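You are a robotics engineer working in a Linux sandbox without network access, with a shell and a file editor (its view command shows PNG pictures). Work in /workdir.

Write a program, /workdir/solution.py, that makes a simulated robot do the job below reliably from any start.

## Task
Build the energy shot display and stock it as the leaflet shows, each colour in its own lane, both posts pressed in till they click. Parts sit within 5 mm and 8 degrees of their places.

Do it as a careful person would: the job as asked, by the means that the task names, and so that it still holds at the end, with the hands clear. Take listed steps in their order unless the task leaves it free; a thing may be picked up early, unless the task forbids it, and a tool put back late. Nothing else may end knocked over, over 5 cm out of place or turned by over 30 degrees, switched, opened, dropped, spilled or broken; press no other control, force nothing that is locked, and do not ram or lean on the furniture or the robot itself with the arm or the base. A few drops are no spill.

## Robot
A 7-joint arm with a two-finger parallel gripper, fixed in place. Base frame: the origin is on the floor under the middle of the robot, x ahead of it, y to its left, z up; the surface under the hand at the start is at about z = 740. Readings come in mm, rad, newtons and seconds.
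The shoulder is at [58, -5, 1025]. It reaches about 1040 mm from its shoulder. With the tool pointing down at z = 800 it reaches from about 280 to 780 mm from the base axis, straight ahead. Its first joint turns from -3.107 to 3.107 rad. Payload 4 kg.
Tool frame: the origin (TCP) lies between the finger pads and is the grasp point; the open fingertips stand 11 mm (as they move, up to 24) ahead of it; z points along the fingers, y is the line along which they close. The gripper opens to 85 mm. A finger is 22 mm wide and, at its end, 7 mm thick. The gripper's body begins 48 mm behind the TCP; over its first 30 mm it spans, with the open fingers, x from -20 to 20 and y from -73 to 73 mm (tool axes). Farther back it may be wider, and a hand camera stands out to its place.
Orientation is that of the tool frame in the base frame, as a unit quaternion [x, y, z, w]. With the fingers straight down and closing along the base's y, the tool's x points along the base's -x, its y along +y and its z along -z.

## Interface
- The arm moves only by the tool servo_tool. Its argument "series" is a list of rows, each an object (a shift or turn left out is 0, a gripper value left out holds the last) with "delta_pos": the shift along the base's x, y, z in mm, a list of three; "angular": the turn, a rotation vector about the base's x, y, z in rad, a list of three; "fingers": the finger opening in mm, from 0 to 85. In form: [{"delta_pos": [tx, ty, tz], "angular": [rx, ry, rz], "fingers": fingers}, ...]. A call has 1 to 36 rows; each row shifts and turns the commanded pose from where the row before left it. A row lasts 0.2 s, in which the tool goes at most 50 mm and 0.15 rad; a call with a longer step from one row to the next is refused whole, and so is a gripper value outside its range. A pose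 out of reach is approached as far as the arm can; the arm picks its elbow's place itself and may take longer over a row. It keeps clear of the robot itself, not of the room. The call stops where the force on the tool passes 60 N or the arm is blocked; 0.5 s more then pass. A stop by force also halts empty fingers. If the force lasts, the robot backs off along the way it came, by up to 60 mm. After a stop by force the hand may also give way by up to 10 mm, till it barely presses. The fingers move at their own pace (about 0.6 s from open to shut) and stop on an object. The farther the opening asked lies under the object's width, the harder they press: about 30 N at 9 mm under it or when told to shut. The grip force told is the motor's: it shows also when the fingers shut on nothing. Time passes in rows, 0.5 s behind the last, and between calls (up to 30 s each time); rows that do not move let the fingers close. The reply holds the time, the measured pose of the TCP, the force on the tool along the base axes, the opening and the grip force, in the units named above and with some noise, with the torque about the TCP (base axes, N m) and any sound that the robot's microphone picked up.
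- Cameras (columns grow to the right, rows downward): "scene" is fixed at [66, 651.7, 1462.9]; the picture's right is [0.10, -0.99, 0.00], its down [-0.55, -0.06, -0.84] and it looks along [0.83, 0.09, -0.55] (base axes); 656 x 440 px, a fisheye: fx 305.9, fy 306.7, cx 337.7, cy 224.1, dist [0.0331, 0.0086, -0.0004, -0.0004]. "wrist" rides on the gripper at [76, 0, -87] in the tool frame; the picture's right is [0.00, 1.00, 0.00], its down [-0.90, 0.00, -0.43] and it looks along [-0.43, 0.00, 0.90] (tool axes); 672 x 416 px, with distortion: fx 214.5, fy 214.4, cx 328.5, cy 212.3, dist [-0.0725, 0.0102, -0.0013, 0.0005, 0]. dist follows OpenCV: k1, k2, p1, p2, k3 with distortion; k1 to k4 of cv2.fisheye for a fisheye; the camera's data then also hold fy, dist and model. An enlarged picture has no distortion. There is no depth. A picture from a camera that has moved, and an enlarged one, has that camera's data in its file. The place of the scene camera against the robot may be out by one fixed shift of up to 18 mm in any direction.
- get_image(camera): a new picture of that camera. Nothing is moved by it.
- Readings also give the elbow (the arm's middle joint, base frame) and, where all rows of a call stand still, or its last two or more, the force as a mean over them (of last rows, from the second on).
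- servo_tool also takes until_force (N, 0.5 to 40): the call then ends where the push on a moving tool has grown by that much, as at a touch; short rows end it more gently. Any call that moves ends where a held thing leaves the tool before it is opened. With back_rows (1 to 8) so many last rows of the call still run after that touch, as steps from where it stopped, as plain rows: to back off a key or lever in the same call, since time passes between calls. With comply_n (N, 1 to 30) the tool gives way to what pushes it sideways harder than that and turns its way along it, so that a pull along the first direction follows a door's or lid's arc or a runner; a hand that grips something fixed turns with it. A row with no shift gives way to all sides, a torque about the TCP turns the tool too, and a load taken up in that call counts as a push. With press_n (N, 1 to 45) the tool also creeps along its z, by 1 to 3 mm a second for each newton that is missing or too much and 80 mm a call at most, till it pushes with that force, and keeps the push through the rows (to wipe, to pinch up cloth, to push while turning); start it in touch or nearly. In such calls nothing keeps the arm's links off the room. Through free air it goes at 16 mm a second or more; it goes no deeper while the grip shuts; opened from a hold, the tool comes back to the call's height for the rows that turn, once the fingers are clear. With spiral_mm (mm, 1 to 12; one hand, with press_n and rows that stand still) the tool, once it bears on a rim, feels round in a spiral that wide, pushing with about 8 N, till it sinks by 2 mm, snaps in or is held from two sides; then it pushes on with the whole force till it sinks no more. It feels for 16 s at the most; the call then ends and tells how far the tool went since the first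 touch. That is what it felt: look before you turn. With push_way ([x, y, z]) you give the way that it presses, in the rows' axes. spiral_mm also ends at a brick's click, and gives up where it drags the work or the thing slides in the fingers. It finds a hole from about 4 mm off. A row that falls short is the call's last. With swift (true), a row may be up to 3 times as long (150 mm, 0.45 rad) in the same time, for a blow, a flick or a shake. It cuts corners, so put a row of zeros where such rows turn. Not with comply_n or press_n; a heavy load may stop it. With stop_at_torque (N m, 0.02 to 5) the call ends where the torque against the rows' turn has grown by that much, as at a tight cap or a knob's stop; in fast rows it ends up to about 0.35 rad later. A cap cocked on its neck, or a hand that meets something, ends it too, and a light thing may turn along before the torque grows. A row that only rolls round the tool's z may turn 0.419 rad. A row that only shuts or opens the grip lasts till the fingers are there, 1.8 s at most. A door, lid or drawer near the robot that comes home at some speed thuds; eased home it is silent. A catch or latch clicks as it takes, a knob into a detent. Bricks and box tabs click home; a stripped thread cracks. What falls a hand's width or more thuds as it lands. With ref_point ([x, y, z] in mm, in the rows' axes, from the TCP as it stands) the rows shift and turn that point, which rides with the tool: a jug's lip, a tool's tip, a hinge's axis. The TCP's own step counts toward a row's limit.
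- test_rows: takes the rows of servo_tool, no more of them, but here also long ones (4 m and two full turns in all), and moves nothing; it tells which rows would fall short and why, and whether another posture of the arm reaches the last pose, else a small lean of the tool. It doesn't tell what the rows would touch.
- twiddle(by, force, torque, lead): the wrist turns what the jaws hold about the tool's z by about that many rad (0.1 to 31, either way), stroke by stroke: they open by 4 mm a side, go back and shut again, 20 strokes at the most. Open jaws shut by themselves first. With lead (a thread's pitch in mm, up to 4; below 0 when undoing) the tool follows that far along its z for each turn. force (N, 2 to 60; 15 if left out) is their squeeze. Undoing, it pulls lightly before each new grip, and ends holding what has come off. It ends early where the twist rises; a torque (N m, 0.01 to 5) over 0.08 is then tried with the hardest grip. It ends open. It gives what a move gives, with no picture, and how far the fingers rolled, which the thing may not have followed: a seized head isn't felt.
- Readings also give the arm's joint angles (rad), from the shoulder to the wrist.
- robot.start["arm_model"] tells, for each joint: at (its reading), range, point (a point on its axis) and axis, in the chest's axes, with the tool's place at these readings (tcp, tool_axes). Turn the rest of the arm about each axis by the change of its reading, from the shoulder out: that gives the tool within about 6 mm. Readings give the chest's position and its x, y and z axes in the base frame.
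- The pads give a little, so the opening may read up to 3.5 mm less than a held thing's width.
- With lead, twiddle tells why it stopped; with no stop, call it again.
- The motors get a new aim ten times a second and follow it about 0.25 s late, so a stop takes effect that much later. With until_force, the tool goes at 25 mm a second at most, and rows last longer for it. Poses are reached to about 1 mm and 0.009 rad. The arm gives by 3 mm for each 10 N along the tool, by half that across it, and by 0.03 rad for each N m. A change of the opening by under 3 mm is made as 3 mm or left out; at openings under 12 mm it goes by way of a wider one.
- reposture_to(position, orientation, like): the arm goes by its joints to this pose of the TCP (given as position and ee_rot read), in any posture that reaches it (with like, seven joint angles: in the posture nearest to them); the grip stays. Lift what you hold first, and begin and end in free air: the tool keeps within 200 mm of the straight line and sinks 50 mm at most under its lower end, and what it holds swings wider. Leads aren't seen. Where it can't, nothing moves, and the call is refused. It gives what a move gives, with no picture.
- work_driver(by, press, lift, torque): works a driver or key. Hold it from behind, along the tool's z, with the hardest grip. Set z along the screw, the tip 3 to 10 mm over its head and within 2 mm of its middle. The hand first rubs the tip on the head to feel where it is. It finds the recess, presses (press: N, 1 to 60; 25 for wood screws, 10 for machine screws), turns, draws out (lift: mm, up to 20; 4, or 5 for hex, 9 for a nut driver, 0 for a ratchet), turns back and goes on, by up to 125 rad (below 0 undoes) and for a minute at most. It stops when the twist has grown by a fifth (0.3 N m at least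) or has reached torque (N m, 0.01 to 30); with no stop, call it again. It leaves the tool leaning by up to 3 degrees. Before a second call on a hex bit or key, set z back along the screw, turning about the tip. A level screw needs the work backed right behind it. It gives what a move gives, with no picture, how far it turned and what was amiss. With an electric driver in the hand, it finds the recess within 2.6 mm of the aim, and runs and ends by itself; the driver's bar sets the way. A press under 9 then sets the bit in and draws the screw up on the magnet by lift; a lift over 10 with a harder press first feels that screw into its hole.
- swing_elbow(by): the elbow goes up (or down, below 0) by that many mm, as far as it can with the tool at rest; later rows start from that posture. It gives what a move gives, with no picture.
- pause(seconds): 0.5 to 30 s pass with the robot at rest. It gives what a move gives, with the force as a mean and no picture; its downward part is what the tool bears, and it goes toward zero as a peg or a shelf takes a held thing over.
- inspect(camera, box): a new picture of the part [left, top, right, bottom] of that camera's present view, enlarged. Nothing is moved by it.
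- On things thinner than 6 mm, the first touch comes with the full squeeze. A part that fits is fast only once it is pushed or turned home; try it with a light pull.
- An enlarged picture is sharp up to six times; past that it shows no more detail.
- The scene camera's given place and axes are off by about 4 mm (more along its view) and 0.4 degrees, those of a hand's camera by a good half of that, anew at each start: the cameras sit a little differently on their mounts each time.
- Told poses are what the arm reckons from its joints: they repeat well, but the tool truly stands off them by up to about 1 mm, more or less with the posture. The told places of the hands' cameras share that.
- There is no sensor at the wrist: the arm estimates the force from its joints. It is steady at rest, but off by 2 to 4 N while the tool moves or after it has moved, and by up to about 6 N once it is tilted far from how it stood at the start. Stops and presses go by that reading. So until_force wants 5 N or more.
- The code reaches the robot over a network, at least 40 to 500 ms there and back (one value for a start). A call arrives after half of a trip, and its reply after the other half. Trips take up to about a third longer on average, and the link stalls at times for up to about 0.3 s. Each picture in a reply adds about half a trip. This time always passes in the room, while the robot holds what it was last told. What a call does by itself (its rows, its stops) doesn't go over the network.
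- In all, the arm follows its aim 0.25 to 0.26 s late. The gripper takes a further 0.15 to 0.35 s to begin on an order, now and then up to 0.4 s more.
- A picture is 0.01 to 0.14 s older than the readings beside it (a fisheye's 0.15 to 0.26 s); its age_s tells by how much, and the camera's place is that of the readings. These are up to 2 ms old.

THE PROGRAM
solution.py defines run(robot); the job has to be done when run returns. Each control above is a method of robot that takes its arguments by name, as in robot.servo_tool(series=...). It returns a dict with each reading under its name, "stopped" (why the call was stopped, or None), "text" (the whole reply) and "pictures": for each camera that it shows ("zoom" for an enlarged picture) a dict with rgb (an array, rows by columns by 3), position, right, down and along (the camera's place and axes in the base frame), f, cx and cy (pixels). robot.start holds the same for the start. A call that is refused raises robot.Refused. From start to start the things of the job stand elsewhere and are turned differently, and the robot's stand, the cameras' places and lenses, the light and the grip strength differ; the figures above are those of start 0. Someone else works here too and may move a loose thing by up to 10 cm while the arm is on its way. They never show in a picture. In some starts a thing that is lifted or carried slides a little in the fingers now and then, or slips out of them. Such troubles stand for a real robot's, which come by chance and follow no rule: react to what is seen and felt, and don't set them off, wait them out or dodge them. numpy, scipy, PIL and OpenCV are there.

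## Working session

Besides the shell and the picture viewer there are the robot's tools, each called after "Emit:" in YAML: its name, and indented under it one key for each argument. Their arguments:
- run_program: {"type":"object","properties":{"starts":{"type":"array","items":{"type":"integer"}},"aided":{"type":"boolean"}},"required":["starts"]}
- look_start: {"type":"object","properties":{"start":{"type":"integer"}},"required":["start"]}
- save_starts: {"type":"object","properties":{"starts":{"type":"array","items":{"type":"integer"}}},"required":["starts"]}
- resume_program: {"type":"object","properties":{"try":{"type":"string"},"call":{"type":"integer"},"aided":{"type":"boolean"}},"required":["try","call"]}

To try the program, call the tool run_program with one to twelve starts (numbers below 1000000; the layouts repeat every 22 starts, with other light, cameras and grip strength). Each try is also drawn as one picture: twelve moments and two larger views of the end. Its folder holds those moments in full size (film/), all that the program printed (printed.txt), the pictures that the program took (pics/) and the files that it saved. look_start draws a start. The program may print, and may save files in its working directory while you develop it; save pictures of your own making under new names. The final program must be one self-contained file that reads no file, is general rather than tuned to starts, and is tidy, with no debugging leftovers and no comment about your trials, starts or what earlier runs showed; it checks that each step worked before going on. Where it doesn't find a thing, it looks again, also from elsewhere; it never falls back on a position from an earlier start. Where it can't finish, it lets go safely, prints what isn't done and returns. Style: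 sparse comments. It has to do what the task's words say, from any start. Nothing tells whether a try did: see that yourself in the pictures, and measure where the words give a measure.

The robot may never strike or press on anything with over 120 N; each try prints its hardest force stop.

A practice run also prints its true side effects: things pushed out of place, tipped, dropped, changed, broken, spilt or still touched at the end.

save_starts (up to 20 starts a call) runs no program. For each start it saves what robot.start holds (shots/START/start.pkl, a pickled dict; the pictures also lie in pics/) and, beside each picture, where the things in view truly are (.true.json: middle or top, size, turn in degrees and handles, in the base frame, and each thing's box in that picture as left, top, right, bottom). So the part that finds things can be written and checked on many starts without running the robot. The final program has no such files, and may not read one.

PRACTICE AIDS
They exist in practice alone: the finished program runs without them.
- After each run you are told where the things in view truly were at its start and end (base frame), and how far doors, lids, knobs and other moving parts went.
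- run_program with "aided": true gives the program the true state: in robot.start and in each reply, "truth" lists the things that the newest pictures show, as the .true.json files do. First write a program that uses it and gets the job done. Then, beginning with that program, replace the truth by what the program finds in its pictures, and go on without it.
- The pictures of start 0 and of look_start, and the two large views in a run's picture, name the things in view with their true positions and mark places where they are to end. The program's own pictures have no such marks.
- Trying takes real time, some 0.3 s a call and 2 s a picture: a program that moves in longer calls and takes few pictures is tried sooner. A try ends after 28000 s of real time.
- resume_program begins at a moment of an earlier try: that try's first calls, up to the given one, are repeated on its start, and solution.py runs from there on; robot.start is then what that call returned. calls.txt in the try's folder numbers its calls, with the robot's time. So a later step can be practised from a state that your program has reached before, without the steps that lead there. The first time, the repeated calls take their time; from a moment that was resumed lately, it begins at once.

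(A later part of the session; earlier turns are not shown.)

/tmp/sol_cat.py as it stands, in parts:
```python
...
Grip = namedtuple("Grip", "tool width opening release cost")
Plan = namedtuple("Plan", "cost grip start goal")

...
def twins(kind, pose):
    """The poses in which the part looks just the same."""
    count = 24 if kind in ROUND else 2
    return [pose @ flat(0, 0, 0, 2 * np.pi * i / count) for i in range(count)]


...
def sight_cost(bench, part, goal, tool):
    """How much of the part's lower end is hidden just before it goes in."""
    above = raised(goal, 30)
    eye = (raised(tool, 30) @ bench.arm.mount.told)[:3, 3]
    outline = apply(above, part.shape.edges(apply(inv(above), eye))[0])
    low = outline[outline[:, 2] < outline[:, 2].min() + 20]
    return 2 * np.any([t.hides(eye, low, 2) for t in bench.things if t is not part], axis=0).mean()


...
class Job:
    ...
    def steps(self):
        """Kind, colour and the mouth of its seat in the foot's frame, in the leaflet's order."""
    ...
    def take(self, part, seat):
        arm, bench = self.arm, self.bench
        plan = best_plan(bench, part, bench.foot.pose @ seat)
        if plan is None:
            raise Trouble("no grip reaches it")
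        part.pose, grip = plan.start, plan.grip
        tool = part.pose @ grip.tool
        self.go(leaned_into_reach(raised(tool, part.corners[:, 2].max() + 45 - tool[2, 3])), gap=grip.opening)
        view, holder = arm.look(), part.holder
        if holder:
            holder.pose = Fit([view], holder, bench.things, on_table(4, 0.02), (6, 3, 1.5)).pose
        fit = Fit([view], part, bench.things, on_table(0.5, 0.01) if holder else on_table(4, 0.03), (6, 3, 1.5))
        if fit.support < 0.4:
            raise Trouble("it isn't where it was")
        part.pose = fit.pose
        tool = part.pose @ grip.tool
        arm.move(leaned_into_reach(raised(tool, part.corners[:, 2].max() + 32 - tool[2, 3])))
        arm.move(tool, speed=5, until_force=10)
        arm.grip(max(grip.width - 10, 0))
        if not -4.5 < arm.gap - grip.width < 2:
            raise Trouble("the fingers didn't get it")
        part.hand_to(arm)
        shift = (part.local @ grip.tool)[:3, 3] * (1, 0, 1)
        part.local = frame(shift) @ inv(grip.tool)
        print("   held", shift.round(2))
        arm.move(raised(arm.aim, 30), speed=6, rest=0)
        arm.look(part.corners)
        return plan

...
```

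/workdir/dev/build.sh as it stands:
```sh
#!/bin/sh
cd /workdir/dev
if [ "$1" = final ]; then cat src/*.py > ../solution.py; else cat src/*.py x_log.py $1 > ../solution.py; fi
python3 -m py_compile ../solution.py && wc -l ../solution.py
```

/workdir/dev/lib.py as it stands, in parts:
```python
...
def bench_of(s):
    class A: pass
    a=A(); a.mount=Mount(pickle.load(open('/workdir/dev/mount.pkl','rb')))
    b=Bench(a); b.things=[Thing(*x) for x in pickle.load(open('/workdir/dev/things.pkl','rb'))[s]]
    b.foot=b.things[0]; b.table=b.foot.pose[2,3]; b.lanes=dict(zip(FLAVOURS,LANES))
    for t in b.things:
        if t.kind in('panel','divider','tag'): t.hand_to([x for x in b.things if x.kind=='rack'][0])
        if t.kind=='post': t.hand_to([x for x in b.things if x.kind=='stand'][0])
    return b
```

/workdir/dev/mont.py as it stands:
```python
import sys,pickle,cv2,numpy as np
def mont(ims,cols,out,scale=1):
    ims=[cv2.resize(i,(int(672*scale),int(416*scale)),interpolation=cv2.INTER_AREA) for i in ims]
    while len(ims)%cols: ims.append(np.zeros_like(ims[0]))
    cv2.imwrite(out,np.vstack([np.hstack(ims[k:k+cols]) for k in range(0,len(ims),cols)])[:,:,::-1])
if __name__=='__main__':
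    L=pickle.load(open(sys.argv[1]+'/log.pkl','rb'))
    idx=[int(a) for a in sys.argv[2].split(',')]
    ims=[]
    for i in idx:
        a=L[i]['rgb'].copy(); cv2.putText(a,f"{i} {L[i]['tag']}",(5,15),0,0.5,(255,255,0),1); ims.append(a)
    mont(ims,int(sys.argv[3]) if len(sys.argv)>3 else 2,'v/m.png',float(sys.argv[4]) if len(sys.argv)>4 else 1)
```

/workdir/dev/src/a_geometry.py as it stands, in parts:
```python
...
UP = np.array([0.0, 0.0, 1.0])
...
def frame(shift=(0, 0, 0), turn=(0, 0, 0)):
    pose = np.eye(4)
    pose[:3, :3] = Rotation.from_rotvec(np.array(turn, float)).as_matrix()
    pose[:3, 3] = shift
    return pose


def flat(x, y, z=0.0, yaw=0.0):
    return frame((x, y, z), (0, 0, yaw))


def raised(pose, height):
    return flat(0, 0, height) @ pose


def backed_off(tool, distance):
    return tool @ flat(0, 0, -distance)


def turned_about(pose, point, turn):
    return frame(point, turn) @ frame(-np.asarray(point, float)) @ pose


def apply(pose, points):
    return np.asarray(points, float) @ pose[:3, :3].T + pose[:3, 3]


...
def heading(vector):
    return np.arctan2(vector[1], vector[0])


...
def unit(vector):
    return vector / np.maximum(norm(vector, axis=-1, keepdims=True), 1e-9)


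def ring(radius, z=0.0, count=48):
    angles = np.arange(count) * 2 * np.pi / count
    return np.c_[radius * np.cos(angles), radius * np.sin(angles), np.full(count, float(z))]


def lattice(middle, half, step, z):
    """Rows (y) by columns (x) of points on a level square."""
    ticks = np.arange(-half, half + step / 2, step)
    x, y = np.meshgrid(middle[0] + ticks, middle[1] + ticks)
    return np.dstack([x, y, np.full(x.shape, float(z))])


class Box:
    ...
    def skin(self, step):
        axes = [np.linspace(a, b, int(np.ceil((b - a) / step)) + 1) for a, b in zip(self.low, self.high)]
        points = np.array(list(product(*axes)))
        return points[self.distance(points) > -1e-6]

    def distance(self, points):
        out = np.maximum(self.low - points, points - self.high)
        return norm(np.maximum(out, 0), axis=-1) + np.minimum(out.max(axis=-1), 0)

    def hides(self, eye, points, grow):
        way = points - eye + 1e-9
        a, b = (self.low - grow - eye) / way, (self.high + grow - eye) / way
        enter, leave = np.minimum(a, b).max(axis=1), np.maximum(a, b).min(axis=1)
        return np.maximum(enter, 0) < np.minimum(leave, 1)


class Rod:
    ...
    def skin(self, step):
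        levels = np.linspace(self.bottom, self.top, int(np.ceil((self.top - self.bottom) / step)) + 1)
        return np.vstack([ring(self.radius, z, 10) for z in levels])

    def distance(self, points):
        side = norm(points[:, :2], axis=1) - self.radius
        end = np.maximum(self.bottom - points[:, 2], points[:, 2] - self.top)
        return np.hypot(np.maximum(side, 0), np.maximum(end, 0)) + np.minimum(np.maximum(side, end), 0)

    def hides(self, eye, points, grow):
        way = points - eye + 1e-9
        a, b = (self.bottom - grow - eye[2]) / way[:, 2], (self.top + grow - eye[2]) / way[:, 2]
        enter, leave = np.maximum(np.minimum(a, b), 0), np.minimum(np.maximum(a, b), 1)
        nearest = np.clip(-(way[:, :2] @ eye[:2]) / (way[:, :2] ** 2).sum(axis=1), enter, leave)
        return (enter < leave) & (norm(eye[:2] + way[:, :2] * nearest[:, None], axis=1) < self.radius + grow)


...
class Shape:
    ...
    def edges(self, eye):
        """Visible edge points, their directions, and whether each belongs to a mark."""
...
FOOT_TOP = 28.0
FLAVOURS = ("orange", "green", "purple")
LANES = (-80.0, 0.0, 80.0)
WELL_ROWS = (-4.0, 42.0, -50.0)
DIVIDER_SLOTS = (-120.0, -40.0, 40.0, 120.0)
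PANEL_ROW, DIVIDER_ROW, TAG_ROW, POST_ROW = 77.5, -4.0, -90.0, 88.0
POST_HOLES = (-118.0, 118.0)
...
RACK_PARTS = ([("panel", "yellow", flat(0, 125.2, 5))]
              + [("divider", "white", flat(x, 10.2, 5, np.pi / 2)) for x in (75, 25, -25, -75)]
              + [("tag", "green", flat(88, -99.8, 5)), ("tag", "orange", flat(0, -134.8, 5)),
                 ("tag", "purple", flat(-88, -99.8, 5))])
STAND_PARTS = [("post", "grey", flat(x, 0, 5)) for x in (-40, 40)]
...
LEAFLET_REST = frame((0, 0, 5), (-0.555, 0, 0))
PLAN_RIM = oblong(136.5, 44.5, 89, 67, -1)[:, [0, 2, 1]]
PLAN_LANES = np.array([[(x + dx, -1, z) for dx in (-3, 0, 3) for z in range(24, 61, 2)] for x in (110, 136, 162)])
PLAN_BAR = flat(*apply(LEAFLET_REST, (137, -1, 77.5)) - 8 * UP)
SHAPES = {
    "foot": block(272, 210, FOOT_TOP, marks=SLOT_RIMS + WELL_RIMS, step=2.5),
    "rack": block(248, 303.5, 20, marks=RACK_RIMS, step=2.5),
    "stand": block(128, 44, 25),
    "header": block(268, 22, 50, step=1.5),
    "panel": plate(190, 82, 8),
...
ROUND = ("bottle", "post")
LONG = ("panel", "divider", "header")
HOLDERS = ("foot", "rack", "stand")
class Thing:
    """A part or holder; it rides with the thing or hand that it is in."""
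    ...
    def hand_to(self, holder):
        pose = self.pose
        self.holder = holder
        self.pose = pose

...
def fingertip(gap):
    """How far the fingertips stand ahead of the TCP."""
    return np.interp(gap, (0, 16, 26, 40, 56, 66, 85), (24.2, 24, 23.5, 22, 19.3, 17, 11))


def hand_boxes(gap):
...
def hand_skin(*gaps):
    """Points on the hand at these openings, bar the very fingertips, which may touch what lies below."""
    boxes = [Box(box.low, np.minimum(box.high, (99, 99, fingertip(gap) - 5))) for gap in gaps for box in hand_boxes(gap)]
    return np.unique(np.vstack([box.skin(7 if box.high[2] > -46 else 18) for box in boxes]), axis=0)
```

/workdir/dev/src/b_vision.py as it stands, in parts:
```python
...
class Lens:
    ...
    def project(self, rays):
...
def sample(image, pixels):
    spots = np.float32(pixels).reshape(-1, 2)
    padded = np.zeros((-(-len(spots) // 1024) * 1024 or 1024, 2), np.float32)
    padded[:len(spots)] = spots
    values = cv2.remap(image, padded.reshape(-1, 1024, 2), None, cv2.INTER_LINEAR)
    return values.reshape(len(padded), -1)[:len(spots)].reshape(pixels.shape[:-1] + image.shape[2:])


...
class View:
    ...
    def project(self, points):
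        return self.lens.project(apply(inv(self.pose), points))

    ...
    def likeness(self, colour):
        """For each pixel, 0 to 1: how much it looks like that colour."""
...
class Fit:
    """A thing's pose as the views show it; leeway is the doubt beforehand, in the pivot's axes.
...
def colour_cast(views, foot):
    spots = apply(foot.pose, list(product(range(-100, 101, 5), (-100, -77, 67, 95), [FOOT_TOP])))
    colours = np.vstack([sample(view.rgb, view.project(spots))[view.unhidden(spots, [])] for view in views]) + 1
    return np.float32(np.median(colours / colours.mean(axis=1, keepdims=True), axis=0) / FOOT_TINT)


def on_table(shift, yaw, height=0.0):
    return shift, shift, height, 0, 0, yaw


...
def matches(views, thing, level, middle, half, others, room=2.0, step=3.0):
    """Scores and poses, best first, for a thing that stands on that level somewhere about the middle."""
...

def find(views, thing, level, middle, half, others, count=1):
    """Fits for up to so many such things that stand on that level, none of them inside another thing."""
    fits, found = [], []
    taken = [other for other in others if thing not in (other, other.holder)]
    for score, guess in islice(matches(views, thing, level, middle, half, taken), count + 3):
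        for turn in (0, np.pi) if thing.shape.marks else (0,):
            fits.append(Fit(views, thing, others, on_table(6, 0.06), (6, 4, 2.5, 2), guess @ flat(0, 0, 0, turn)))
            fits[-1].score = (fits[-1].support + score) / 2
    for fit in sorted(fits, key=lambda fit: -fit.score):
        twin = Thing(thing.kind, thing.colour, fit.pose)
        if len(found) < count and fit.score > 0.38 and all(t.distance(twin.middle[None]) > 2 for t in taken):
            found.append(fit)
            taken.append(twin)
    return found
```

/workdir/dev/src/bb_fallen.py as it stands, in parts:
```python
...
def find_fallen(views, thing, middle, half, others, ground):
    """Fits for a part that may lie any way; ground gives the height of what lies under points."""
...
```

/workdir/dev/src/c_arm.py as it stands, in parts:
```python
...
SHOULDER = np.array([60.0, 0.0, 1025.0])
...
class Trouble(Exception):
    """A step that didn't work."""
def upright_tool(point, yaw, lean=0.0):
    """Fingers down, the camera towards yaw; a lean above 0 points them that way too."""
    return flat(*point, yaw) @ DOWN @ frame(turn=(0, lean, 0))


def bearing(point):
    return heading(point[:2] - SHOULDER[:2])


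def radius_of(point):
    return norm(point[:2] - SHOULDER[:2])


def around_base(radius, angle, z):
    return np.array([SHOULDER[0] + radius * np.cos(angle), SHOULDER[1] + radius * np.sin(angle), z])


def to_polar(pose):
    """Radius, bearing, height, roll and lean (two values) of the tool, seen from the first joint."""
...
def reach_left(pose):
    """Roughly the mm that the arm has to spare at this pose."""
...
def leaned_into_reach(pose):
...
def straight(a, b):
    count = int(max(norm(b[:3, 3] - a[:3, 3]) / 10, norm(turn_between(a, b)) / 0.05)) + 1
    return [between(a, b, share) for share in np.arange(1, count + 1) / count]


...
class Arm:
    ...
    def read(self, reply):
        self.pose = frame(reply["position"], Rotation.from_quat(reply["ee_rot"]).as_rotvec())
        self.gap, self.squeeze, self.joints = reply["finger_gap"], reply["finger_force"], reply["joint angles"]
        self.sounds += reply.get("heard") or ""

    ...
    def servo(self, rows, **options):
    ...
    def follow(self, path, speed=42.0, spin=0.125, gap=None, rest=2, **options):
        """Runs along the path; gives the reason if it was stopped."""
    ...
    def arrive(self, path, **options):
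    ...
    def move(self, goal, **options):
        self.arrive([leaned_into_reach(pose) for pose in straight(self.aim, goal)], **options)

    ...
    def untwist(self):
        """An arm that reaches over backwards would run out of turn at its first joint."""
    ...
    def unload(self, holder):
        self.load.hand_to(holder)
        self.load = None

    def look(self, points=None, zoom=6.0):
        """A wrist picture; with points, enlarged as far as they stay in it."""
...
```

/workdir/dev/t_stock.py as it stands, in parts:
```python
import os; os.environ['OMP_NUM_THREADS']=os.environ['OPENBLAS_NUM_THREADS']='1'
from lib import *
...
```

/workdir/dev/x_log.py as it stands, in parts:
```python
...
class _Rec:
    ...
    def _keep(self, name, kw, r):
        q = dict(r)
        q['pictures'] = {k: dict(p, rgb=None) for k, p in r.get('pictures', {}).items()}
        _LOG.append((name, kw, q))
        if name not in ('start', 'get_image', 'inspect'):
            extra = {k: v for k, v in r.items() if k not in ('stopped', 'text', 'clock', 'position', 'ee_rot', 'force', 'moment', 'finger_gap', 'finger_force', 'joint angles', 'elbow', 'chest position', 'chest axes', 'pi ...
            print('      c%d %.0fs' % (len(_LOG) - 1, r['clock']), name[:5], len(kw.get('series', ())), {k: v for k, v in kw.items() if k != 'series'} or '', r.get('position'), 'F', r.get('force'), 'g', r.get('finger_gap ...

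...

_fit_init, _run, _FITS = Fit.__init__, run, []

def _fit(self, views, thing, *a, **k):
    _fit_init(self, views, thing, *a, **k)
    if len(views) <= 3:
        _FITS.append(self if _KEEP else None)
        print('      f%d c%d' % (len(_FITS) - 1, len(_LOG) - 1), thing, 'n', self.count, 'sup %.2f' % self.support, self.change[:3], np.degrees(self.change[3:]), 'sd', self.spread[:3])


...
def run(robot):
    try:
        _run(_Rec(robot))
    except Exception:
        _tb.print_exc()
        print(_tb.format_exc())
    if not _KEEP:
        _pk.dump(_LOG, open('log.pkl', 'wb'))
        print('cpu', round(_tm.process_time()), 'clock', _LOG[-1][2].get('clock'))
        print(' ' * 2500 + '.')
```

```bash
cd /workdir/dev && cat > src/d_bench.py <<'E'


# ---------------------------------------------------------------- what stands where

# Seen from the foot's bearing: angle, roll and lean of the views over the table.
SURVEY = (((0, 0, 0.2), (0.42, 0, 0.25), (0.42, 1.57, 0.25), (-0.42, 0, 0.25), (-0.42, -1.57, 0.35)),
          ((-0.55, -0.7, 0.3), (-0.2, 0.8, 0.35), (0.2, -0.8, 0.35), (0.7, 0.4, 0.3)))


def inside_by(outline, points):
    """How far the points lie within the convex hull of the outline, seen from above."""
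    sides = ConvexHull(outline[:, :2]).equations
    return -(points[:, :2] @ sides[:, :2].T + sides[:, 2]).max(axis=1)


class Bench:
    def __init__(self, arm):
        self.arm, self.table = arm, 740.0
        self.foot = Thing("foot", "black", np.eye(4))
        self.things, self.lanes, self.outline = [self.foot], {}, None

    def clearance(self, points, but=()):
        """The least distance from the points to the table and to the things on it."""
        room = points[:, 2].min() - self.table
        for thing in self.things:
            near = norm(points - thing.middle, axis=1) < norm(thing.shape.size) / 2 + min(room, 40)
            if thing not in but and near.any():
                room = min(room, thing.distance(points[near]).min())
        return min(room, 40)

    def skyline(self, margin, but):
        """A function that gives, for points, the top of whatever stands within the margin."""
        def cells(points):
            return tuple(np.int32(np.clip(points[..., i] / 4 + 350.5, 0, 699)) for i in (0, 1))

        tops = np.full((700, 700), self.table)
        for thing in self.things:
            if thing is not but:
                np.maximum.at(tops, cells(thing.skin), thing.skin[:, 2])
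        tops = cv2.dilate(tops, cv2.getStructuringElement(cv2.MORPH_ELLIPSE, (margin // 4 * 2 + 7,) * 2))
        tops = cv2.erode(tops, np.ones((5, 5)))
        return lambda points: tops[cells(points)]

    def free_spots(self, but):
        spots = lattice(self.foot.middle, 480, 20, self.table).reshape(-1, 3)
        room = np.min([t.distance(spots + 10 * UP) for t in self.things if t is not but], axis=0)
        room = np.minimum(np.minimum(room, 110), 50 + inside_by(self.outline, spots))
        worth = room - 0.3 * np.maximum(norm((spots - SHOULDER)[:, :2], axis=1) - 620, 0)
        for _ in range(5):
            yield spots[worth.argmax()]
            worth[norm(spots - spots[worth.argmax()], axis=1) < 90] = -np.inf

    def go(self, goal, gap=None, lowest=0.0):
        """Travels high enough for the hand and its load to clear what stands on the way."""
        arm, load = self.arm, self.arm.load
        body = hand_skin(round(max(arm.gap, gap or 0)))[::2]
        if load:
            body = np.vstack([body, apply(load.local, load.shape.skin)])
        skyline = self.skyline(18, load)
        arc = arm.arc(goal, self.table + max(lowest, 60 if load else 150))
        way = np.linspace(0, norm(arc[-1][:3, 3] - arc[0][:3, 3]), len(arc))
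        lifts = np.zeros(len(arc))
        lifts[[0, -1]] = np.array([arm.aim[2, 3], goal[2, 3]]) - arc[0][2, 3]
        for _ in range(2):
            bodies = np.array([apply(leaned_into_reach(raised(*pair)), body) for pair in zip(arc, lifts)])
            lifts += np.maximum((skyline(bodies) + 26 - bodies[..., 2]).max(axis=1), 0)
            lifts = np.maximum((lifts - np.abs(way[:, None] - way)).max(axis=1), 0)
        up, down = ([leaned_into_reach(pose) for pose in straight(end, raised(end, arc[0][2, 3] + lift - end[2, 3]))]
                    for end, lift in ((arm.aim, lifts[0]), (goal, lifts[-1])))
        arm.arrive(up, speed=25, rest=0)
        arm.arrive([leaned_into_reach(raised(*pair)) for pair in zip(arc, lifts)] + down[::-1] + [goal],
                   speed=30 if load else 42, gap=gap)

    def view_from(self, point, roll, lean, points=None):
        tool = leaned_into_reach(upright_tool(point, bearing(point) + roll, lean))
        self.go(tool, None if self.arm.load else 85, lowest=210)
        return self.arm.look(points)

    def views_round(self, middle, offset, points=None):
        middle = around_base(np.clip(radius_of(middle), 330, 680), bearing(middle), self.table)
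        for roll in (-2.0, 0, 2.0) if self.arm.joints[6] < 0 else (2.0, 0, -2.0):
            yield self.view_from(apply(flat(*middle, bearing(middle) + roll), (offset, 0, 210)), roll, 0.1, points)

    def spot_foot(self, view, half):
        for fit in find([view], self.foot, self.table, view.tool[:3, 3], half, [], least=0.2):
            fit = Fit([view], self.foot, [], on_table(8, 0.06, 10), (6, 3, 1.5), fit.pose)
            self.foot.pose = fit.pose
            return fit.support
        return 0

    def find_foot(self):
        view = self.arm.look()
        for angle in (0.6, 0, 1.2, -0.5, 0.3):
            if self.spot_foot(view, 500) > 0.5:
                middle = self.foot.middle
                view = self.view_from(around_base(min(radius_of(middle), 520), bearing(middle), 1040), 0, 0.2)
                if self.spot_foot(view, 200) > 0.7 and self.calibrate() > 0.8:
                    self.table = self.foot.pose[2, 3]
                    return
            view = self.view_from(around_base(480, angle, 1100), 0, 0.2)
        raise Trouble("the display's foot isn't to be seen")

    def calibrate(self):
        arm, foot_views, pad_views = self.arm, [], []
        for view in self.views_round(self.foot.middle, -45, self.foot.pose[:3, 3] + ring(120)):
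            foot_views.append(view)
            pad_views.append(arm.look(apply(arm.pose, SHAPES["pads"].corners * 1.1)))
            pad_views[-1].free[:] = 1
        agreement = calibrate(arm.mount, self.foot, foot_views, pad_views)
        arm.mount.cast = colour_cast(foot_views, self.foot)
        return agreement

    def survey(self):
        self.find_foot()
        middle, views = self.foot.middle, []
        for stations in SURVEY:
            for angle, roll, lean in stations:
                point = around_base(min(radius_of(middle), 520) - 10, bearing(middle) + angle, self.table + 335)
                views.append(self.view_from(point, roll, lean))
            try:
                return self.take_stock(views)
            except Trouble:
                if stations is SURVEY[-1]:
                    raise

    def add(self, views, kind, colour, count=1, contents=()):
        thing = Thing(kind, colour, np.eye(4))
        parts = [Thing(*content, thing) for content in contents]
        fits = find(views, thing, self.table, self.foot.middle, 640, self.things + parts, count)
        if len(fits) < count:
            raise Trouble(f"not every {thing} is to be seen")
        thing.pose = fits[0].pose
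        self.things += [thing] + parts + [Thing(kind, colour, fit.pose) for fit in fits[1:]]

    def read_leaflet(self, views):
        leaflet, fits = Thing("leaflet", "white", np.eye(4)), []
        bars = matches(views, Thing("bar", "red", np.eye(4)), self.table + PLAN_BAR[2, 3],
                       self.foot.middle, 640, self.things, room=45)
        for (_, bar), turn in product(islice(bars, 4), (0, np.pi)):
            guess = bar @ flat(0, 0, 0, turn) @ inv(PLAN_BAR) @ LEAFLET_REST
            fits.append(Fit(views, leaflet, self.things, (6, 6, 4, 0.02, 0.03, 0.05), (14, 9, 5, 3),
                            guess, guess @ frame(PLAN_RIM.mean(axis=0))))
        fits = [fit for fit in fits if fit.support > 0.6]
        if not fits:
            raise Trouble("the leaflet isn't to be seen")
        leaflet.pose = max(fits, key=lambda fit: fit.support).pose
        self.things.append(leaflet)
        shown = {colour: sum(sample(view.likeness(colour) * view.free, view.project(apply(leaflet.pose, PLAN_LANES)))
                             for view in views).mean(axis=1) for colour in FLAVOURS}
        order = max(permutations(FLAVOURS), key=lambda order: sum(shown[c][i] for i, c in enumerate(order)))
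        self.lanes = dict(zip(order, LANES))

    def take_stock(self, views):
        self.things = [self.foot]
        self.add(views, "rack", "wood", contents=RACK_PARTS)
        self.add(views, "header", "red")
        self.read_leaflet(views)
        for colour in FLAVOURS:
            self.add(views, "bottle", colour, len(WELL_ROWS))
        self.add(views, "stand", "wood", contents=STAND_PARTS)
        corners = np.vstack([thing.corners for thing in self.things])
        self.outline = corners[ConvexHull(corners[:, :2]).vertices]

    def confirm(self, views, thing, leeway, spans=(6, 3, 1.5), pivot=None, least=0.45):
        """Whether the thing is about where it should be; if so, its pose is brought up to date."""
        fit = Fit(views, thing, self.things, leeway, spans, pivot=pivot)
        if fit.support > least:
            thing.pose = fit.pose
        return fit.support > least

    def find_again(self, views, thing, middle):
        if self.confirm(views, thing, on_table(4, 0.03), least=0.62):
            return True
        if thing.kind in HOLDERS:
            fits = find(views, thing, self.table, middle, 160, self.things)
        else:
            fits = find_fallen(views, thing, middle, 150, self.things, self.skyline(0, thing))
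        if not fits or fits[0].support < 0.5:
            return False
        thing.holder, thing.pose = None, fits[0].pose
        return True

    def review(self, thing):
        """Finds the thing and its neighbours again: round where it was, then farther afield."""
        last = thing.middle
        spots = lattice(last, 660, 220, self.table).reshape(-1, 3)
        for spot in sorted(spots[inside_by(self.outline, spots) > -100], key=lambda spot: norm(spot - last)):
            views = list(self.views_round(spot, 20))
            for other in self.things:
                loose = other.holder is None and other is not thing and other.kind != "leaflet"
                if loose and other.distance(spot[None]) < 110:
                    self.find_again(views, other, other.middle)
            if self.find_again(views, thing, spot):
                return
        raise Trouble(f"the {thing} isn't to be found")
E
sed -i 's/def find(views, thing, level, middle, half, others, count=1):/def find(views, thing, level, middle, half, others, count=1, least=0.38):/; s/fit.score > 0.38 and/fit.score > least and/' src/b_vision.py
cat > src/e_plan.py <<'E'


# ---------------------------------------------------------------- choosing grips

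# From the part's top. Along the part, height, yaw, width, opening to take it, opening to let go, cost.
TOP_GRIPS = {
    "panel": [(x, 72, 0, 5, 24, 16, cost) for x, cost in ((28, 0), (0, 0.4), (-28, 0.6), (55, 1.2), (-55, 1.5))],
    "divider": [(x, 50, 0, 5, 24, 16, cost) for x, cost in ((0, 0), (25, 0.3), (-25, 0.6))],
    "header": [(x, 38, 0, 22, 42, 36, cost) for x, cost in ((35, 0), (0, 1), (-35, 2))],
    "tag": [(0, 45, np.pi / 2, 56, 72, 63, 0)],
    "bottle": [(0, 66, 0, 34, 50, 41, 0), (0, 75, 0, 34, 50, 41, 0.5), (0, 101, 0, 26, 40, 33, 2)],
    "post": [(0, 106, 0, 16, 36, 30, 0), (0, 128, 0, 16, 36, 30, 1.5)],
}
# From the side of a part that lies. Places (along, height), yaws, width, opening, reach past the middle.
SIDE_GRIPS = {
    "panel": ([(0, 41), (35, 41), (-35, 41)], (0, np.pi), 82, 85, 2),
    "divider": ([(0, 28), (30, 28), (-30, 28)], (0, np.pi), 56, 66, 2),
    "header": ([(0, 25), (40, 25), (-40, 25)], (0, np.pi), 50, 64, 9),
    "tag": ([(0, 27)], (np.pi / 2, -np.pi / 2), 56, 66, 2),
    "bottle": ([(0, 45), (0, 25)], (np.pi / 2, -np.pi / 2), 34, 48, 14),
    "post": ([(0, 75), (0, 105), (0, 45)], (np.pi / 2, -np.pi / 2), 16, 30, 7),
}
LEANS = np.arange(-8, 9) / 10
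# Upright, on end, and lying.
RESTS = ([(0, 0, 0)], [(0, np.pi / 2, 0), (0, -np.pi / 2, 0)], [(-np.pi / 2, 0, 0)])

Grip = namedtuple("Grip", "tool width opening release approach cost")
Plan = namedtuple("Plan", "cost grip start goal")


@lru_cache(maxsize=None)
def grips_of(kind, from_side):
    shape, grips = SHAPES[kind], []
    for (x, z, yaw, *gaps, cost), lean in product(TOP_GRIPS[kind], LEANS):
        grips.append(Grip(upright_tool((x, 0, z), yaw, lean), *gaps, shape.size[2] - z + 45, cost + 3 * abs(lean)))
    places, yaws, width, opening, bite = SIDE_GRIPS[kind]
    for (x, z), yaw, lean in product(places, yaws, LEANS) if from_side else ():
        tips = upright_tool((0, 0, 5 + 6 * abs(np.sin(lean)) - bite), yaw, lean)
        tool = frame((x, 0, z), (np.pi / 2, 0, 0)) @ backed_off(tips, fingertip(width) - 5)
        grips.append(Grip(tool, width, opening, opening, 55, 3 if (x, z) == places[0] else 5))
    grips = [grip for grip in grips if min(box.distance(apply(inv(grip.tool), shape.skin)).min()
                                           for box in hand_boxes(grip.opening)) > 1]
    return sorted(grips, key=lambda grip: grip.cost)


def twins(kind, pose):
    """The poses in which the part looks just the same."""
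    count = 24 if kind in ROUND else 2
    return [pose @ flat(0, 0, 0, 2 * np.pi * i / count) for i in range(count)]


def table_places(bench, part, turns):
    rests = [frame(turn=turn) @ frame(-part.shape.middle) for turn in turns]
    return [flat(*spot, yaw) @ raised(rest, -apply(rest, part.shape.corners)[:, 2].min())
            for spot in bench.free_spots(part) for rest in rests for yaw in np.arange(12) * np.pi / 6]


def reach_cost(tool):
    spare = min(reach_left(tool), reach_left(raised(tool, 35)))
    roll, tilt = abs(to_polar(tool)[3]) / np.pi, np.arccos(np.clip(-tool[2, 2], -1, 1))
    if spare < 0 or tilt > 1.1:
        return np.inf
    return max(25 - spare, 0) / 15 + 0.3 * roll + roll ** 6 + 12 * max(tilt - 0.8, 0)


def room_cost(bench, part, tool, gaps):
    """The hand keeps off the things, and off the room by staying over the work and the base."""
    hand = apply(tool, hand_skin(*gaps))
    room = bench.clearance(hand, but=[part])
    beyond = -inside_by(np.vstack([bench.outline, SHOULDER + ring(280)]), hand).min()
    if room < 1.5 or beyond > 110:
        return np.inf
    return max(9 - room, 0) ** 2 / 25 + max(25 - room, 0) / 60 + max(beyond - 60, 0) ** 2 / 800


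def sight_cost(bench, part, goal, tool):
    """How much of the part's lower end is hidden just before it goes in."""
    above = raised(goal, 30)
    eye = (raised(tool, 30) @ bench.arm.mount.told)[:3, 3]
    outline = apply(above, part.shape.edges(apply(inv(above), eye))[0])
    low = outline[outline[:, 2] < outline[:, 2].min() + 20]
    return 2 * np.any([t.hides(eye, low, 2) for t in bench.things if t is not part], axis=0).mean()


def standing_cost(bench, part, goal):
    room = bench.clearance(apply(raised(goal, 18), part.shape.skin), but=[part])
    return np.inf if room < 8 else max(18 - room, 0) / 4


def cheapest(poses, grip, limit, further_cost):
    best = (limit, None)
    poses = [pose for pose in poses if (pose @ grip.tool)[2, 2] < -0.4]
    for cost, pose in sorted(((reach_cost(pose @ grip.tool), pose) for pose in poses), key=lambda pair: pair[0]):
        if cost < best[0]:
            best = min(best, (cost + further_cost(pose, pose @ grip.tool), pose), key=lambda pair: pair[0])
    return best


def best_plan(bench, part, goals, to_table=False):
    """The grip that suits both where the part is and one of the goals; its cost is endless if there is none."""
    def taking_cost(_, tool):
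        return room_cost(bench, part, tool, (grip.width, grip.opening))

    def putting_cost(goal, tool):
        return (room_cost(bench, part, tool, (grip.width, grip.release))
                + (standing_cost(bench, part, goal) if to_table else sight_cost(bench, part, goal, tool)))

    best = Plan(np.inf, None, None, None)
    for grip in grips_of(part.kind, to_table):
        if grip.cost >= best.cost:
            break
        taking, start = cheapest(twins(part.kind, part.pose), grip, best.cost - grip.cost, taking_cost)
        if start is not None:
            putting, goal = cheapest(goals, grip, best.cost - grip.cost - taking, putting_cost)
            if goal is not None:
                best = Plan(grip.cost + taking + putting, grip, start, goal)
    return best
E
cat > src/f_job.py <<'E'


# ---------------------------------------------------------------- seating a part

SEAT_DEPTH = {"panel": 22, "divider": 22, "tag": 22, "bottle": 22, "post": 22, "header": 16}
NUDGES = np.vstack([np.zeros((2, 3)), ring(1.2, count=4), ring(2.2, count=8)[1::2], ring(2.6, count=2)])


class Seating:
    """Brings the part in the hand home into its seat, given in the foot's frame."""

    def __init__(self, bench, seat):
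        self.bench, self.arm, self.foot, self.part = bench, bench.arm, bench.foot, bench.arm.load
        self.depth = SEAT_DEPTH[self.part.kind]
        self.seat = seat

    @property
    def mouth(self):
        return raised(self.foot.pose @ self.seat, self.depth)

    @property
    def height(self):
        return self.part.pose[2, 3] - self.mouth[2, 3]

    @property
    def clicked(self):
        return self.part.kind == "post" and any(word in self.arm.sounds for word in ("snap", "click"))

    def tool(self, height, offset=np.eye(4)):
        return raised(self.mouth, height) @ offset @ inv(self.part.local)

    def approach(self):
        high = max(self.bench.table + 115 - self.mouth[2, 3], 35)
        self.bench.go(leaned_into_reach(self.tool(high)))
        fit = Fit([self.arm.look()], self.foot, self.bench.things, on_table(3, 0.02), (4, 2, 1))
        if fit.count > 250 and fit.support > 0.5:
            self.foot.pose = fit.pose
        elif fit.count > 250 or fit.support < 0.25:
            self.bench.review(self.foot)
            self.bench.go(leaned_into_reach(self.tool(high)))
        self.arm.move(self.tool(25), speed=5, until_force=12)

    def aim(self, doubt):
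        """Sees the seat and the part in one picture, so that the camera's errors cancel."""
        view = self.arm.look(np.vstack([self.part.corners, apply(self.mouth, ring(40))]))
        if self.part.kind != "header":
            self.bench.confirm([view], self.foot, on_table(1, 0.004), (2, 1, 0.6), self.mouth)
        across = self.arm.pose[:3, 1]
        pivot = flat(*self.arm.pose[:3, 3], heading(across) + np.pi / 2)
        self.bench.confirm([view], self.part, (doubt, 0.3, 0, 0, 0.015, 0), (2 * doubt, 1.5, 0.6), pivot)

    def touch(self):
        """Sets the part down beside its seat, which levels it in the fingers and tells how far it hangs."""
        beside = flat(11, 0) if self.part.kind == "header" else flat(0, 6)
        self.arm.move(self.tool(self.height, beside), speed=5, rest=0)
        force = 15 if self.part.kind in LONG else 7
        if not self.arm.follow(straight(self.arm.aim, self.tool(-16, beside)), speed=2, until_force=force):
            raise Trouble("there is nothing to be felt beside its seat")
        offset = inv(self.mouth) @ self.part.pose
        self.part.pose = self.mouth @ flat(*offset[:2, 3], 0, heading(offset[:, 0]))
        self.arm.move(self.tool(6, beside), speed=5, rest=0)
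        self.arm.move(self.tool(14), speed=5)

    def way_in(self, nudge):
        """A long plate goes in with one corner first, which then slides to the slot's end."""
        stages = [self.tool(10, nudge), self.tool(-self.depth - 8, nudge)]
        if self.part.kind in ("panel", "divider"):
            half = self.part.shape.size[0] / 2

            def tipped(side, height, shift):
                tilt = turned_about(flat(side * shift, 0), (side * half, 0, 0), (0, side * 4 / half, 0))
                return self.tool(height, nudge @ tilt)

            first = max((-1, 1), key=lambda side: reach_left(tipped(side, 0, 0)))
            stages[:1] = [tipped(first, *stage) for stage in ((8, -2.5), (-3, -2.5), (-5, 1.5), (-10, 1.2))]
            stages.insert(-1, self.tool(-12, nudge))
        return [self.tool(self.height - 1, nudge)] + [p for a, b in zip(stages, stages[1:]) for p in straight(a, b)]

    def lower(self, nudge):
        """Whether the part went all the way down; a mere brush on the way is pushed past."""
        path = self.way_in(nudge)
        for _ in range(4):
            before = self.arm.pose[2, 3]
            stopped = self.arm.follow([pose for pose in path if pose[2, 3] < before - 0.5], speed=2, until_force=8)
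            if self.height < 3 - self.depth or self.clicked:
                return True
            if not stopped or before - self.arm.pose[2, 3] < 0.7 or self.height > 2:
                break
        return False

    def press(self):
        for force in (16, 26, 36, 45, 45, 45):
            if not self.clicked:
                self.arm.servo([{}] * 6, press_n=force, push_way=[0, 0, -1])
        return self.clicked

    def run(self):
        kind = self.part.kind
        self.approach()
        self.arm.sounds = ""
        for attempt, nudge in enumerate(NUDGES * (1.6 if kind == "header" else 1)):
            if attempt or kind in LONG:
                self.touch()
            self.aim(2.5 if attempt or kind in LONG else 1)
            if self.lower(frame(nudge)) and (kind != "post" or self.press()):
                return
            self.arm.move(raised(self.arm.aim, self.depth + 8), speed=6, rest=0)
        raise Trouble("it doesn't go in")


# ---------------------------------------------------------------- the job

# Where the foot and the rack can be pulled by: the web between two wells, and a divider. Tool, width, opening.
HANDLES = {"foot": (upright_tool((40, DIVIDER_ROW, FOOT_TOP + 5), np.pi / 2), 51.5, 68),
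           "rack": (upright_tool((25, 10.2, 55), np.pi / 2), 5, 24)}

Step = namedtuple("Step", "kind colour seat")


class Job:
    def __init__(self, robot):
        self.arm = Arm(robot)
        self.bench = Bench(self.arm)
        self.steps, self.grip = None, None

    def leaflet_steps(self):
        lanes, floor = self.bench.lanes.items(), FOOT_TOP - SEAT_DEPTH["post"]
        return ([Step("panel", "yellow", flat(0, PANEL_ROW, floor))]
                + [Step("divider", "white", flat(x, DIVIDER_ROW, floor, np.pi / 2)) for x in DIVIDER_SLOTS]
                + [Step("bottle", colour, flat(x, y, floor)) for y in WELL_ROWS for colour, x in lanes]
                + [Step("tag", colour, flat(x, TAG_ROW, floor)) for colour, x in lanes]
                + [Step("post", "grey", flat(x, POST_ROW, floor)) for x in POST_HOLES]
                + [Step("header", "red", flat(0, POST_ROW, floor + SHAPES["post"].size[2] - SEAT_DEPTH["header"]))])

    def parts_for(self, step):
        parts = [t for t in self.bench.things if (t.kind, t.colour) == step[:2] and t.holder is not self.bench.foot]
        return sorted(parts, key=lambda part: radius_of(part.middle))

    def plan_seating(self, part, step):
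        return best_plan(self.bench, part, twins(part.kind, self.bench.foot.pose @ step.seat))

    def close_on(self, tool, width):
        self.arm.move(tool, speed=5, until_force=10)
        self.arm.grip(max(width - 10, 0))
        if not (self.arm.gripping and -4.5 < self.arm.gap - width < 2.5):
            raise Trouble("the fingers didn't get it")

    def bring_into_reach(self, holder):
        """Pulls the foot or the rack a little nearer if that brings a long part or its seat into reach."""
        bench, home = self.bench, holder.pose

        def lacking(shift):
            holder.pose = frame(shift + 4 * unit((holder.middle - SHOULDER) * (1, 1, 0))) @ home
            count = sum(self.plan_seating(self.parts_for(step)[-1], step).grip is None
                        for step in self.steps if step.kind in LONG)
            holder.pose = home
            return count

        if not lacking(0):
            return
        riders = [t for t in bench.things if holder in (t, t.holder)]
        shifts = [apply(flat(0, 0, 0, bearing(holder.middle) + angle), (-length, 0, 0))
                  for length in (22, 42) for angle in (0, -0.6, 0.6)]
        shift = min([np.zeros(3)] + [s for s in shifts if bench.clearance(holder.skin + s + 5 * UP, riders) > 4],
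                    key=lacking)
        if shift.any():
            handle, width, opening = HANDLES[holder.kind]
            tool = min((home @ handle @ flat(0, 0, 0, turn) for turn in (0, np.pi)), key=reach_cost)
            bench.go(leaned_into_reach(raised(tool, 50)), opening)
            try:
                self.close_on(tool, width)
                self.arm.move(frame(shift) @ tool, speed=4)
                holder.pose = frame(shift) @ home
            finally:
                self.arm.grip(opening)
            bench.review(holder)

    def take(self, part, plan):
        arm, bench, grip = self.arm, self.bench, plan.grip
        part.pose, self.grip = plan.start, grip
        bench.go(leaned_into_reach(backed_off(part.pose @ grip.tool, grip.approach)), grip.opening)
        views = [arm.look()]
        if part.holder:
            bench.confirm(views, part.holder, on_table(4, 0.02))
        if not bench.confirm(views, part, on_table(0.5, 0.01) if part.holder else on_table(4, 0.03)):
            raise Trouble("it isn't where it was")
        arm.move(backed_off(part.pose @ grip.tool, grip.approach - 12))
        self.close_on(part.pose @ grip.tool, grip.width)
        part.hand_to(arm)
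        part.local, arm.load = frame((part.local @ grip.tool)[:3, 3] * (1, 0, 1)) @ inv(grip.tool), part
        arm.move(raised(arm.aim, 30), speed=6, rest=0)

    def let_go(self):
        self.arm.grip(self.grip.release)
        self.arm.move(backed_off(self.arm.aim, 30), speed=10, rest=0)

    def set_down(self, goal):
        arm, part = self.arm, self.arm.load
        tool = goal @ inv(part.local)
        self.bench.go(leaned_into_reach(raised(tool, 32)))
        arm.follow(straight(arm.aim, raised(tool, -10)), speed=2, until_force=6)
        arm.unload(None)
        part.pose = goal
        self.let_go()

    def put_aside(self):
        """Stands the part in the hand on a free spot of the table."""
        bench, part = self.bench, self.arm.load
        goals = table_places(bench, part, chain(*RESTS))
        _, goal = cheapest(goals, self.grip, np.inf, lambda pose, tool: (
            room_cost(bench, part, tool, (self.grip.release,)) + standing_cost(bench, part, pose)))
        if goal is None:
            raise Trouble("there is no room to put it down")
        self.set_down(goal)

    def next_move(self, parts, step):
        """A part and a plan that seats it or, failing that, leaves it handier on the table."""
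        for turns, part in product((None, *RESTS), parts):
            plan = (best_plan(self.bench, part, table_places(self.bench, part, turns), to_table=True) if turns
                    else self.plan_seating(part, step))
            if plan.grip:
                return part, plan, turns is None
        raise Trouble("no grip gets at it")

    def fill(self, step):
        parts = self.parts_for(step)
        for _ in range(14):
            part, plan, to_seat = self.next_move(parts, step)
            parts = [part]
            try:
                self.take(part, plan)
                if not to_seat:
                    self.set_down(plan.goal)
                    continue
                seat = inv(self.bench.foot.pose) @ plan.goal
                Seating(self.bench, seat).run()
            except Trouble as trouble:
                print(f"{part}: {trouble}; looking again")
                if self.arm.load:
                    self.put_aside()
                else:
                    self.arm.grip(plan.grip.opening)
                self.bench.review(part)
            else:
                self.arm.unload(self.bench.foot)
                part.local = seat
                return self.let_go()
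        raise Trouble("too many attempts failed")

    def work(self):
        self.arm.untwist()
        self.bench.survey()
        self.steps = self.leaflet_steps()
        for holder in self.bench.things:
            if holder.kind in HANDLES:
                self.bring_into_reach(holder)
        while self.steps:
            if self.steps[0].kind == "header":
                self.bench.review(self.bench.foot)
            self.fill(self.steps[0])
            del self.steps[0]

    def withdraw(self):
        if self.arm.load:
            self.put_aside()
        angle = bearing(self.arm.pose[:3, 3])
        self.bench.go(upright_tool(around_base(400, angle, self.bench.table + 320), angle), 85)


def run(robot):
    job = Job(robot)
    try:
        job.work()
        print("The display is built and stocked.")
    except (Trouble, robot.Refused) as trouble:
        left = ", ".join(f"{step.colour} {step.kind}" for step in job.steps or ()) or "the whole display"
        print(f"Not done: {left} ({trouble})")
    try:
        job.withdraw()
    except (Trouble, robot.Refused) as trouble:
        print(f"The hand couldn't withdraw: {trouble}")
E
cat > t_plan.py <<'E'
import os; os.environ['OMP_NUM_THREADS']=os.environ['OPENBLAS_NUM_THREADS']='1'
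from lib import *
import multiprocessing as mp
def one(s):
    b=bench_of(s); t=time.time(); j=Job.__new__(Job); j.bench=b; j.arm=b.arm; j.steps=j.leaflet_steps(); line=''
    b.go=lambda *a,**k:0; j.close_on=lambda tool,w:print(s,'pull reach',reach_left(tool)); b.arm.move=b.arm.grip=lambda *a,**k:0; b.review=lambda h:0
    for h in b.things:
        if h.kind in HANDLES:
            p=h.middle; j.bring_into_reach(h)
            if norm(h.middle-p)>1: line+=' PULL %s %s'%(h.kind,(h.middle-p)[:2].round())
    for st in j.steps:
        for p in j.parts_for(st):
            plan=j.plan_seating(p,st)
            if plan.grip: break
        line+=' %s'%st.kind[0]+('%.1f%s'%(plan.cost,'' if abs(plan.grip.tool[2,2])>0.999 else '/%d'%round(10*np.arcsin(plan.grip.tool[2,0]))) if plan.grip else 'XXX')
        p.holder=b.foot; p.local=st.seat
    print(s,round(radius_of(b.foot.middle)),line.replace('0.','.'),round(time.time()-t),flush=True)
mp.Pool(2).map(one,range(22,42),1)
E
python3 - <<'E'
s=open('/workdir/dev/lib.py').read()
s=s.replace("    return b\n","    c=np.vstack([t.corners for t in b.things]); b.outline=c[ConvexHull(c[:,:2]).vertices]; a.load=None\n    return b\n")
open('/workdir/dev/lib.py','w').write(s)
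E
timeout 550 python3 t_plan.py
```

```text
22 464  p.5/1 d.6 d.6 d.6 d1.1 b.2 b.2 b.2 b1.3 b1.7/1 b1.3 b1.3 b1.2 b1.2 t1.0 t1.3 t1.6 p.2 p.2 h.3 14
23 623  p2.0/-5 d.5 d.5 d1.4/2 d2.2/4 b.2 b.2 b.5/1 b1.3 b1.6 b1.8/2 b1.3 b1.5 b2.5/3 t.6 t1.7/1 t3.2/1 p.2 p.2 h.3 15
24 479  p1.0/-1 d.5 d.5 d.5 d.5 b.2 b.2 b.2 b1.3 b1.8/1 b1.4 b2.0/3 b1.3 b1.9/3 t1.5 t1.8/3 t1.6 p.2 p.2 h.4 14
25 487  p.7/-1 d.5 d.5 d.5 d.5 b.2 b.2 b.2 b1.9/1 b1.8/1 b1.3 b1.9/2 b1.5/1 b1.4 t1.7 t1.7 t1.5 p.2 p.2 h.3 15
26 518  p2.2/-6 d.5 d.5 d.8 d1.3/2 b.2 b.2 b.2 b1.3 b1.7/1 b1.3 b1.3 b2.1/3 b1.3 t1.2 t1.6 t1.8/3 p.2 p.2 h.3 15
27 454  p1.2/-3 d.6 d.6 d.6 d1.1/1 b.1 b.1 b.1 b1.3 b1.5 b1.3 b1.3 b1.2 b1.7/2 t.6 t.8 t.8 p.1 p.1 h.5 13
28 587  p.1 d.7 d.7 d.7 d2.0 b.0 b.2 b.0 b1.3 b1.9/1 b1.3 b1.3 b1.5/1 b1.3 t.7 t.8 t.9 p.2 p.7/2 h2.3/6 13
29 448  p.2 d.5 d.5 d.5 d.5 b.6/-1 b.2 b.2 b1.3 b1.5 b1.2 b2.3/3 b1.9/2 b1.2 t.6 t.7 t.7 p.2 p.2 h.6 13
31 517  p1.4/-3 d.5 d.5 d.8 d1.6/2 b.3 b.2 b.2 b1.3 b1.7/1 b1.8 b1.2 b1.6/2 b1.6/2 t1.2 t1.6 t1.9/3 p.2 p.2 h.4 13
30 528  p2.8/-8 d.5 d.5 d.9/1 d1.7/3 b.2 b.2 b.2 b1.3 b1.8/1 b1.3 b2.4/4 b1.9/3 b1.3 t1.3 t1.7 t1.8/3 p.2 p.2 h.4 14
33 439  p.3 d.5 d.5 d.5 d.5 b.2 b.2 b.2 b1.3 b1.8/1 b1.3 b1.3 b1.6/2 b1.6/1 t1.8 t1.6 t1.4 p.2 p.2 h.3 14
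32 527  p1.1/-2 d.5 d.5 d.5 d.9/1 b.2 b.3 b.2 b1.4 b1.8/1 b1.3 b3.0/5 b1.3 b2.5/4 t1.4 t1.8/3 t1.8 p.2 p.2 h.4 16
35 471  p.6 d.6 d.6 d.6 d1.4/1 b.1 b.2 b.3 b1.2 b1.7 b1.3 b1.3 b2.1/3 b1.2 t.7 t.8 t.8 p.1 p.2 h.2 14
34 pull reach 77.16664168564046
34 494  PULL rack [ -3. -22.] p3.4/-5 d.5 d.5 d.5 d.5 b.2 b.2 b.2 b1.3 b1.7/1 b1.8/1 b1.2 b1.2 b2.2/3 t1.1 t1.5 t1.8 p.2 p.2 h.4 17
36 542  p3.6/8 d.6 d.6 d.6 d1.0/1 b.1 b.1 b.1 b1.3 b1.8/1 b1.3 b1.7/2 b1.7/2 b1.2 t.7 t.9 t.9 p.2 p.4/1 h.3 14
37 444  p.1 d.6 d.6 d.6 d.6 b.1 b.0 b.1 b1.3 b1.8/1 b1.3 b1.3 b2.0/3 b2.7/4 t.7 t.8 t.9 p.2 p.1 h1.0/-2 15
39 620  p1.9/6 d.6 d.6 d1.0/1 d3.3/4 b.3 b.1 b.4/1 b1.2 b1.9/2 b1.9/2 b1.3 b2.1/3 b1.2 t.7 t.9 t.9 p.2 p1.0/3 h.8 13
38 pull reach 27.539998369799264
38 613  PULL foot [-24. -34.] p4.5/8 d.6 d1.0/1 d1.9/3 d3.9/4 b.1 b.1 b.3 b1.2 b1.8/1 b1.8/1 b1.3 b3.2/5 b1.3 t.7 t.9 t1.6/-1 p.2 p.9/3 h.5/1 18
41 537  p1.6/-4 d.6 d.6 d1.6/2 d2.6/5 b.1 b.1 b.1 b1.2 b1.7 b1.3 b1.6/1 b1.2 b1.7/2 t.6 t.8 t2.1/-2 p.1 p.2 h.2 14
40 462  p.3 d.5 d.5 d.5 d.5 b.2 b.2 b.3 b1.9/1 b1.8/1 b1.8/1 b2.0/3 b1.8/2 b1.9/3 t1.6 t1.8 t1.5 p.2 p.2 h1.0/-2 17
```

```bash
cd /workdir/dev && python3 - <<'E'
s=open('x_log.py').read()
s=s.replace('''def run(robot):
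    try:''','''def _trace(cls, name, before=None, after=None):
    old = getattr(cls, name)

    def new(self, *a, **k):
        if before:
            print(before(self, *a, **k))
        r = old(self, *a, **k)
        if after:
            print(after(self, r, *a, **k))
        return r
    setattr(cls, name, new)


_off = lambda s: (inv(s.mouth) @ s.part.pose)[:3, 3].round(1)
_trace(Job, 'fill', lambda s, st: '## c%d %s %s' % (len(_LOG), st.colour, st.kind))
_trace(Job, 'set_down', lambda s, g: '   SETDOWN c%d %s' % (len(_LOG), g[2].round(1)))
_trace(Seating, 'lower', None, lambda s, r, n: '   down %s' % _off(s))
_trace(Seating, 'press', None, lambda s, r: '   press %s' % r)
_trace(Seating, 'touch', lambda s: setattr(s, '_l', s.part.local) or '', lambda s, r: '   touch %.1f' % (s.part.pose - s.arm.pose @ s._l)[2, 3])
_trace(Bench, 'review', lambda s, t: '   REVIEW c%d %s' % (len(_LOG), t), lambda s, r, t: '   at %s %s' % (t.middle.round(), t.pose[2, :3]))
_trace(Bench, 'confirm', None, lambda s, r, v, t, *a, **k: '   %s %.2f%s' % (t.kind[:2], _LAST[0].support, '' if norm(_LAST[0].change[:3]) < 1.2 else ' d%.1f' % norm(_LAST[0].change[:3])))
_fallen, _CASES = find_fallen, []


def find_fallen(views, thing, middle, half, others, ground):
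    fits = _fallen(views, thing, middle, half, others, ground)
    print('   FALLEN%d' % len(_CASES), thing, ' '.join('%.2f/%.2f' % (f.score, f.support) for f in fits[:3]))
    m = views[0].mount
    _CASES.append(dict(calls=[(v.call, v.gap) for v in views], mount=(m.told, m.error, m.cast), thing=(thing.kind, thing.colour, thing.pose), middle=middle,
                       others=[(t.kind, t.colour, t.pose) for t in others if t is not thing], found=fits[0].pose))
    return fits


_look = Arm.look


def _newlook(self, *a, **k):
    v = _look(self, *a, **k)
    v.call = len(_LOG) - 1
    return v


Arm.look = _newlook


def run(robot):
    try:''')
s=s.replace("    if len(views) <= 3:\n","    _LAST[:] = [self]\n    if len(views) <= 3:\n").replace("_fit_init, _run, _FITS = Fit.__init__, run, []","_fit_init, _run, _FITS, _LAST = Fit.__init__, run, [], []")
s=s.replace("        _pk.dump(_LOG, open('log.pkl', 'wb'))\n","        _pk.dump(_LOG, open('log.pkl', 'wb'))\n        _pk.dump(_CASES, open('fallen.pkl', 'wb'))\n")
s=s.replace('startswith(("joints allow", "stopped in"))','startswith(("joints allow", "stopped in", "the tool went"))')
open('x_log.py','w').write(s)
E
cat > brief.sh <<'E'
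#!/bin/sh
# one line per step; ODD=1 shows only the steps with something unusual
for d in "$@"; do echo "=== $d"; grep -v '^      [cf][0-9]' /workdir/runs/$d/printed.txt | grep . | tr -s ' ' | awk '/^##/{printf "\n"} {printf "%s;", $0} END{print ""}' | sed 's/\[ /[/g; s/ \]/]/g; s/ 0\./ ./g' | awk -v odd=$ODD '!odd || /REVIEW c[0-9]* [^b]|looking|down.*down|Not done|Traceback|built|withdraw| \.[0-4][0-9][; ]/' | cut -c1-${W:-330}; done
E
./build.sh
```

```text
1605 ../solution.py
```

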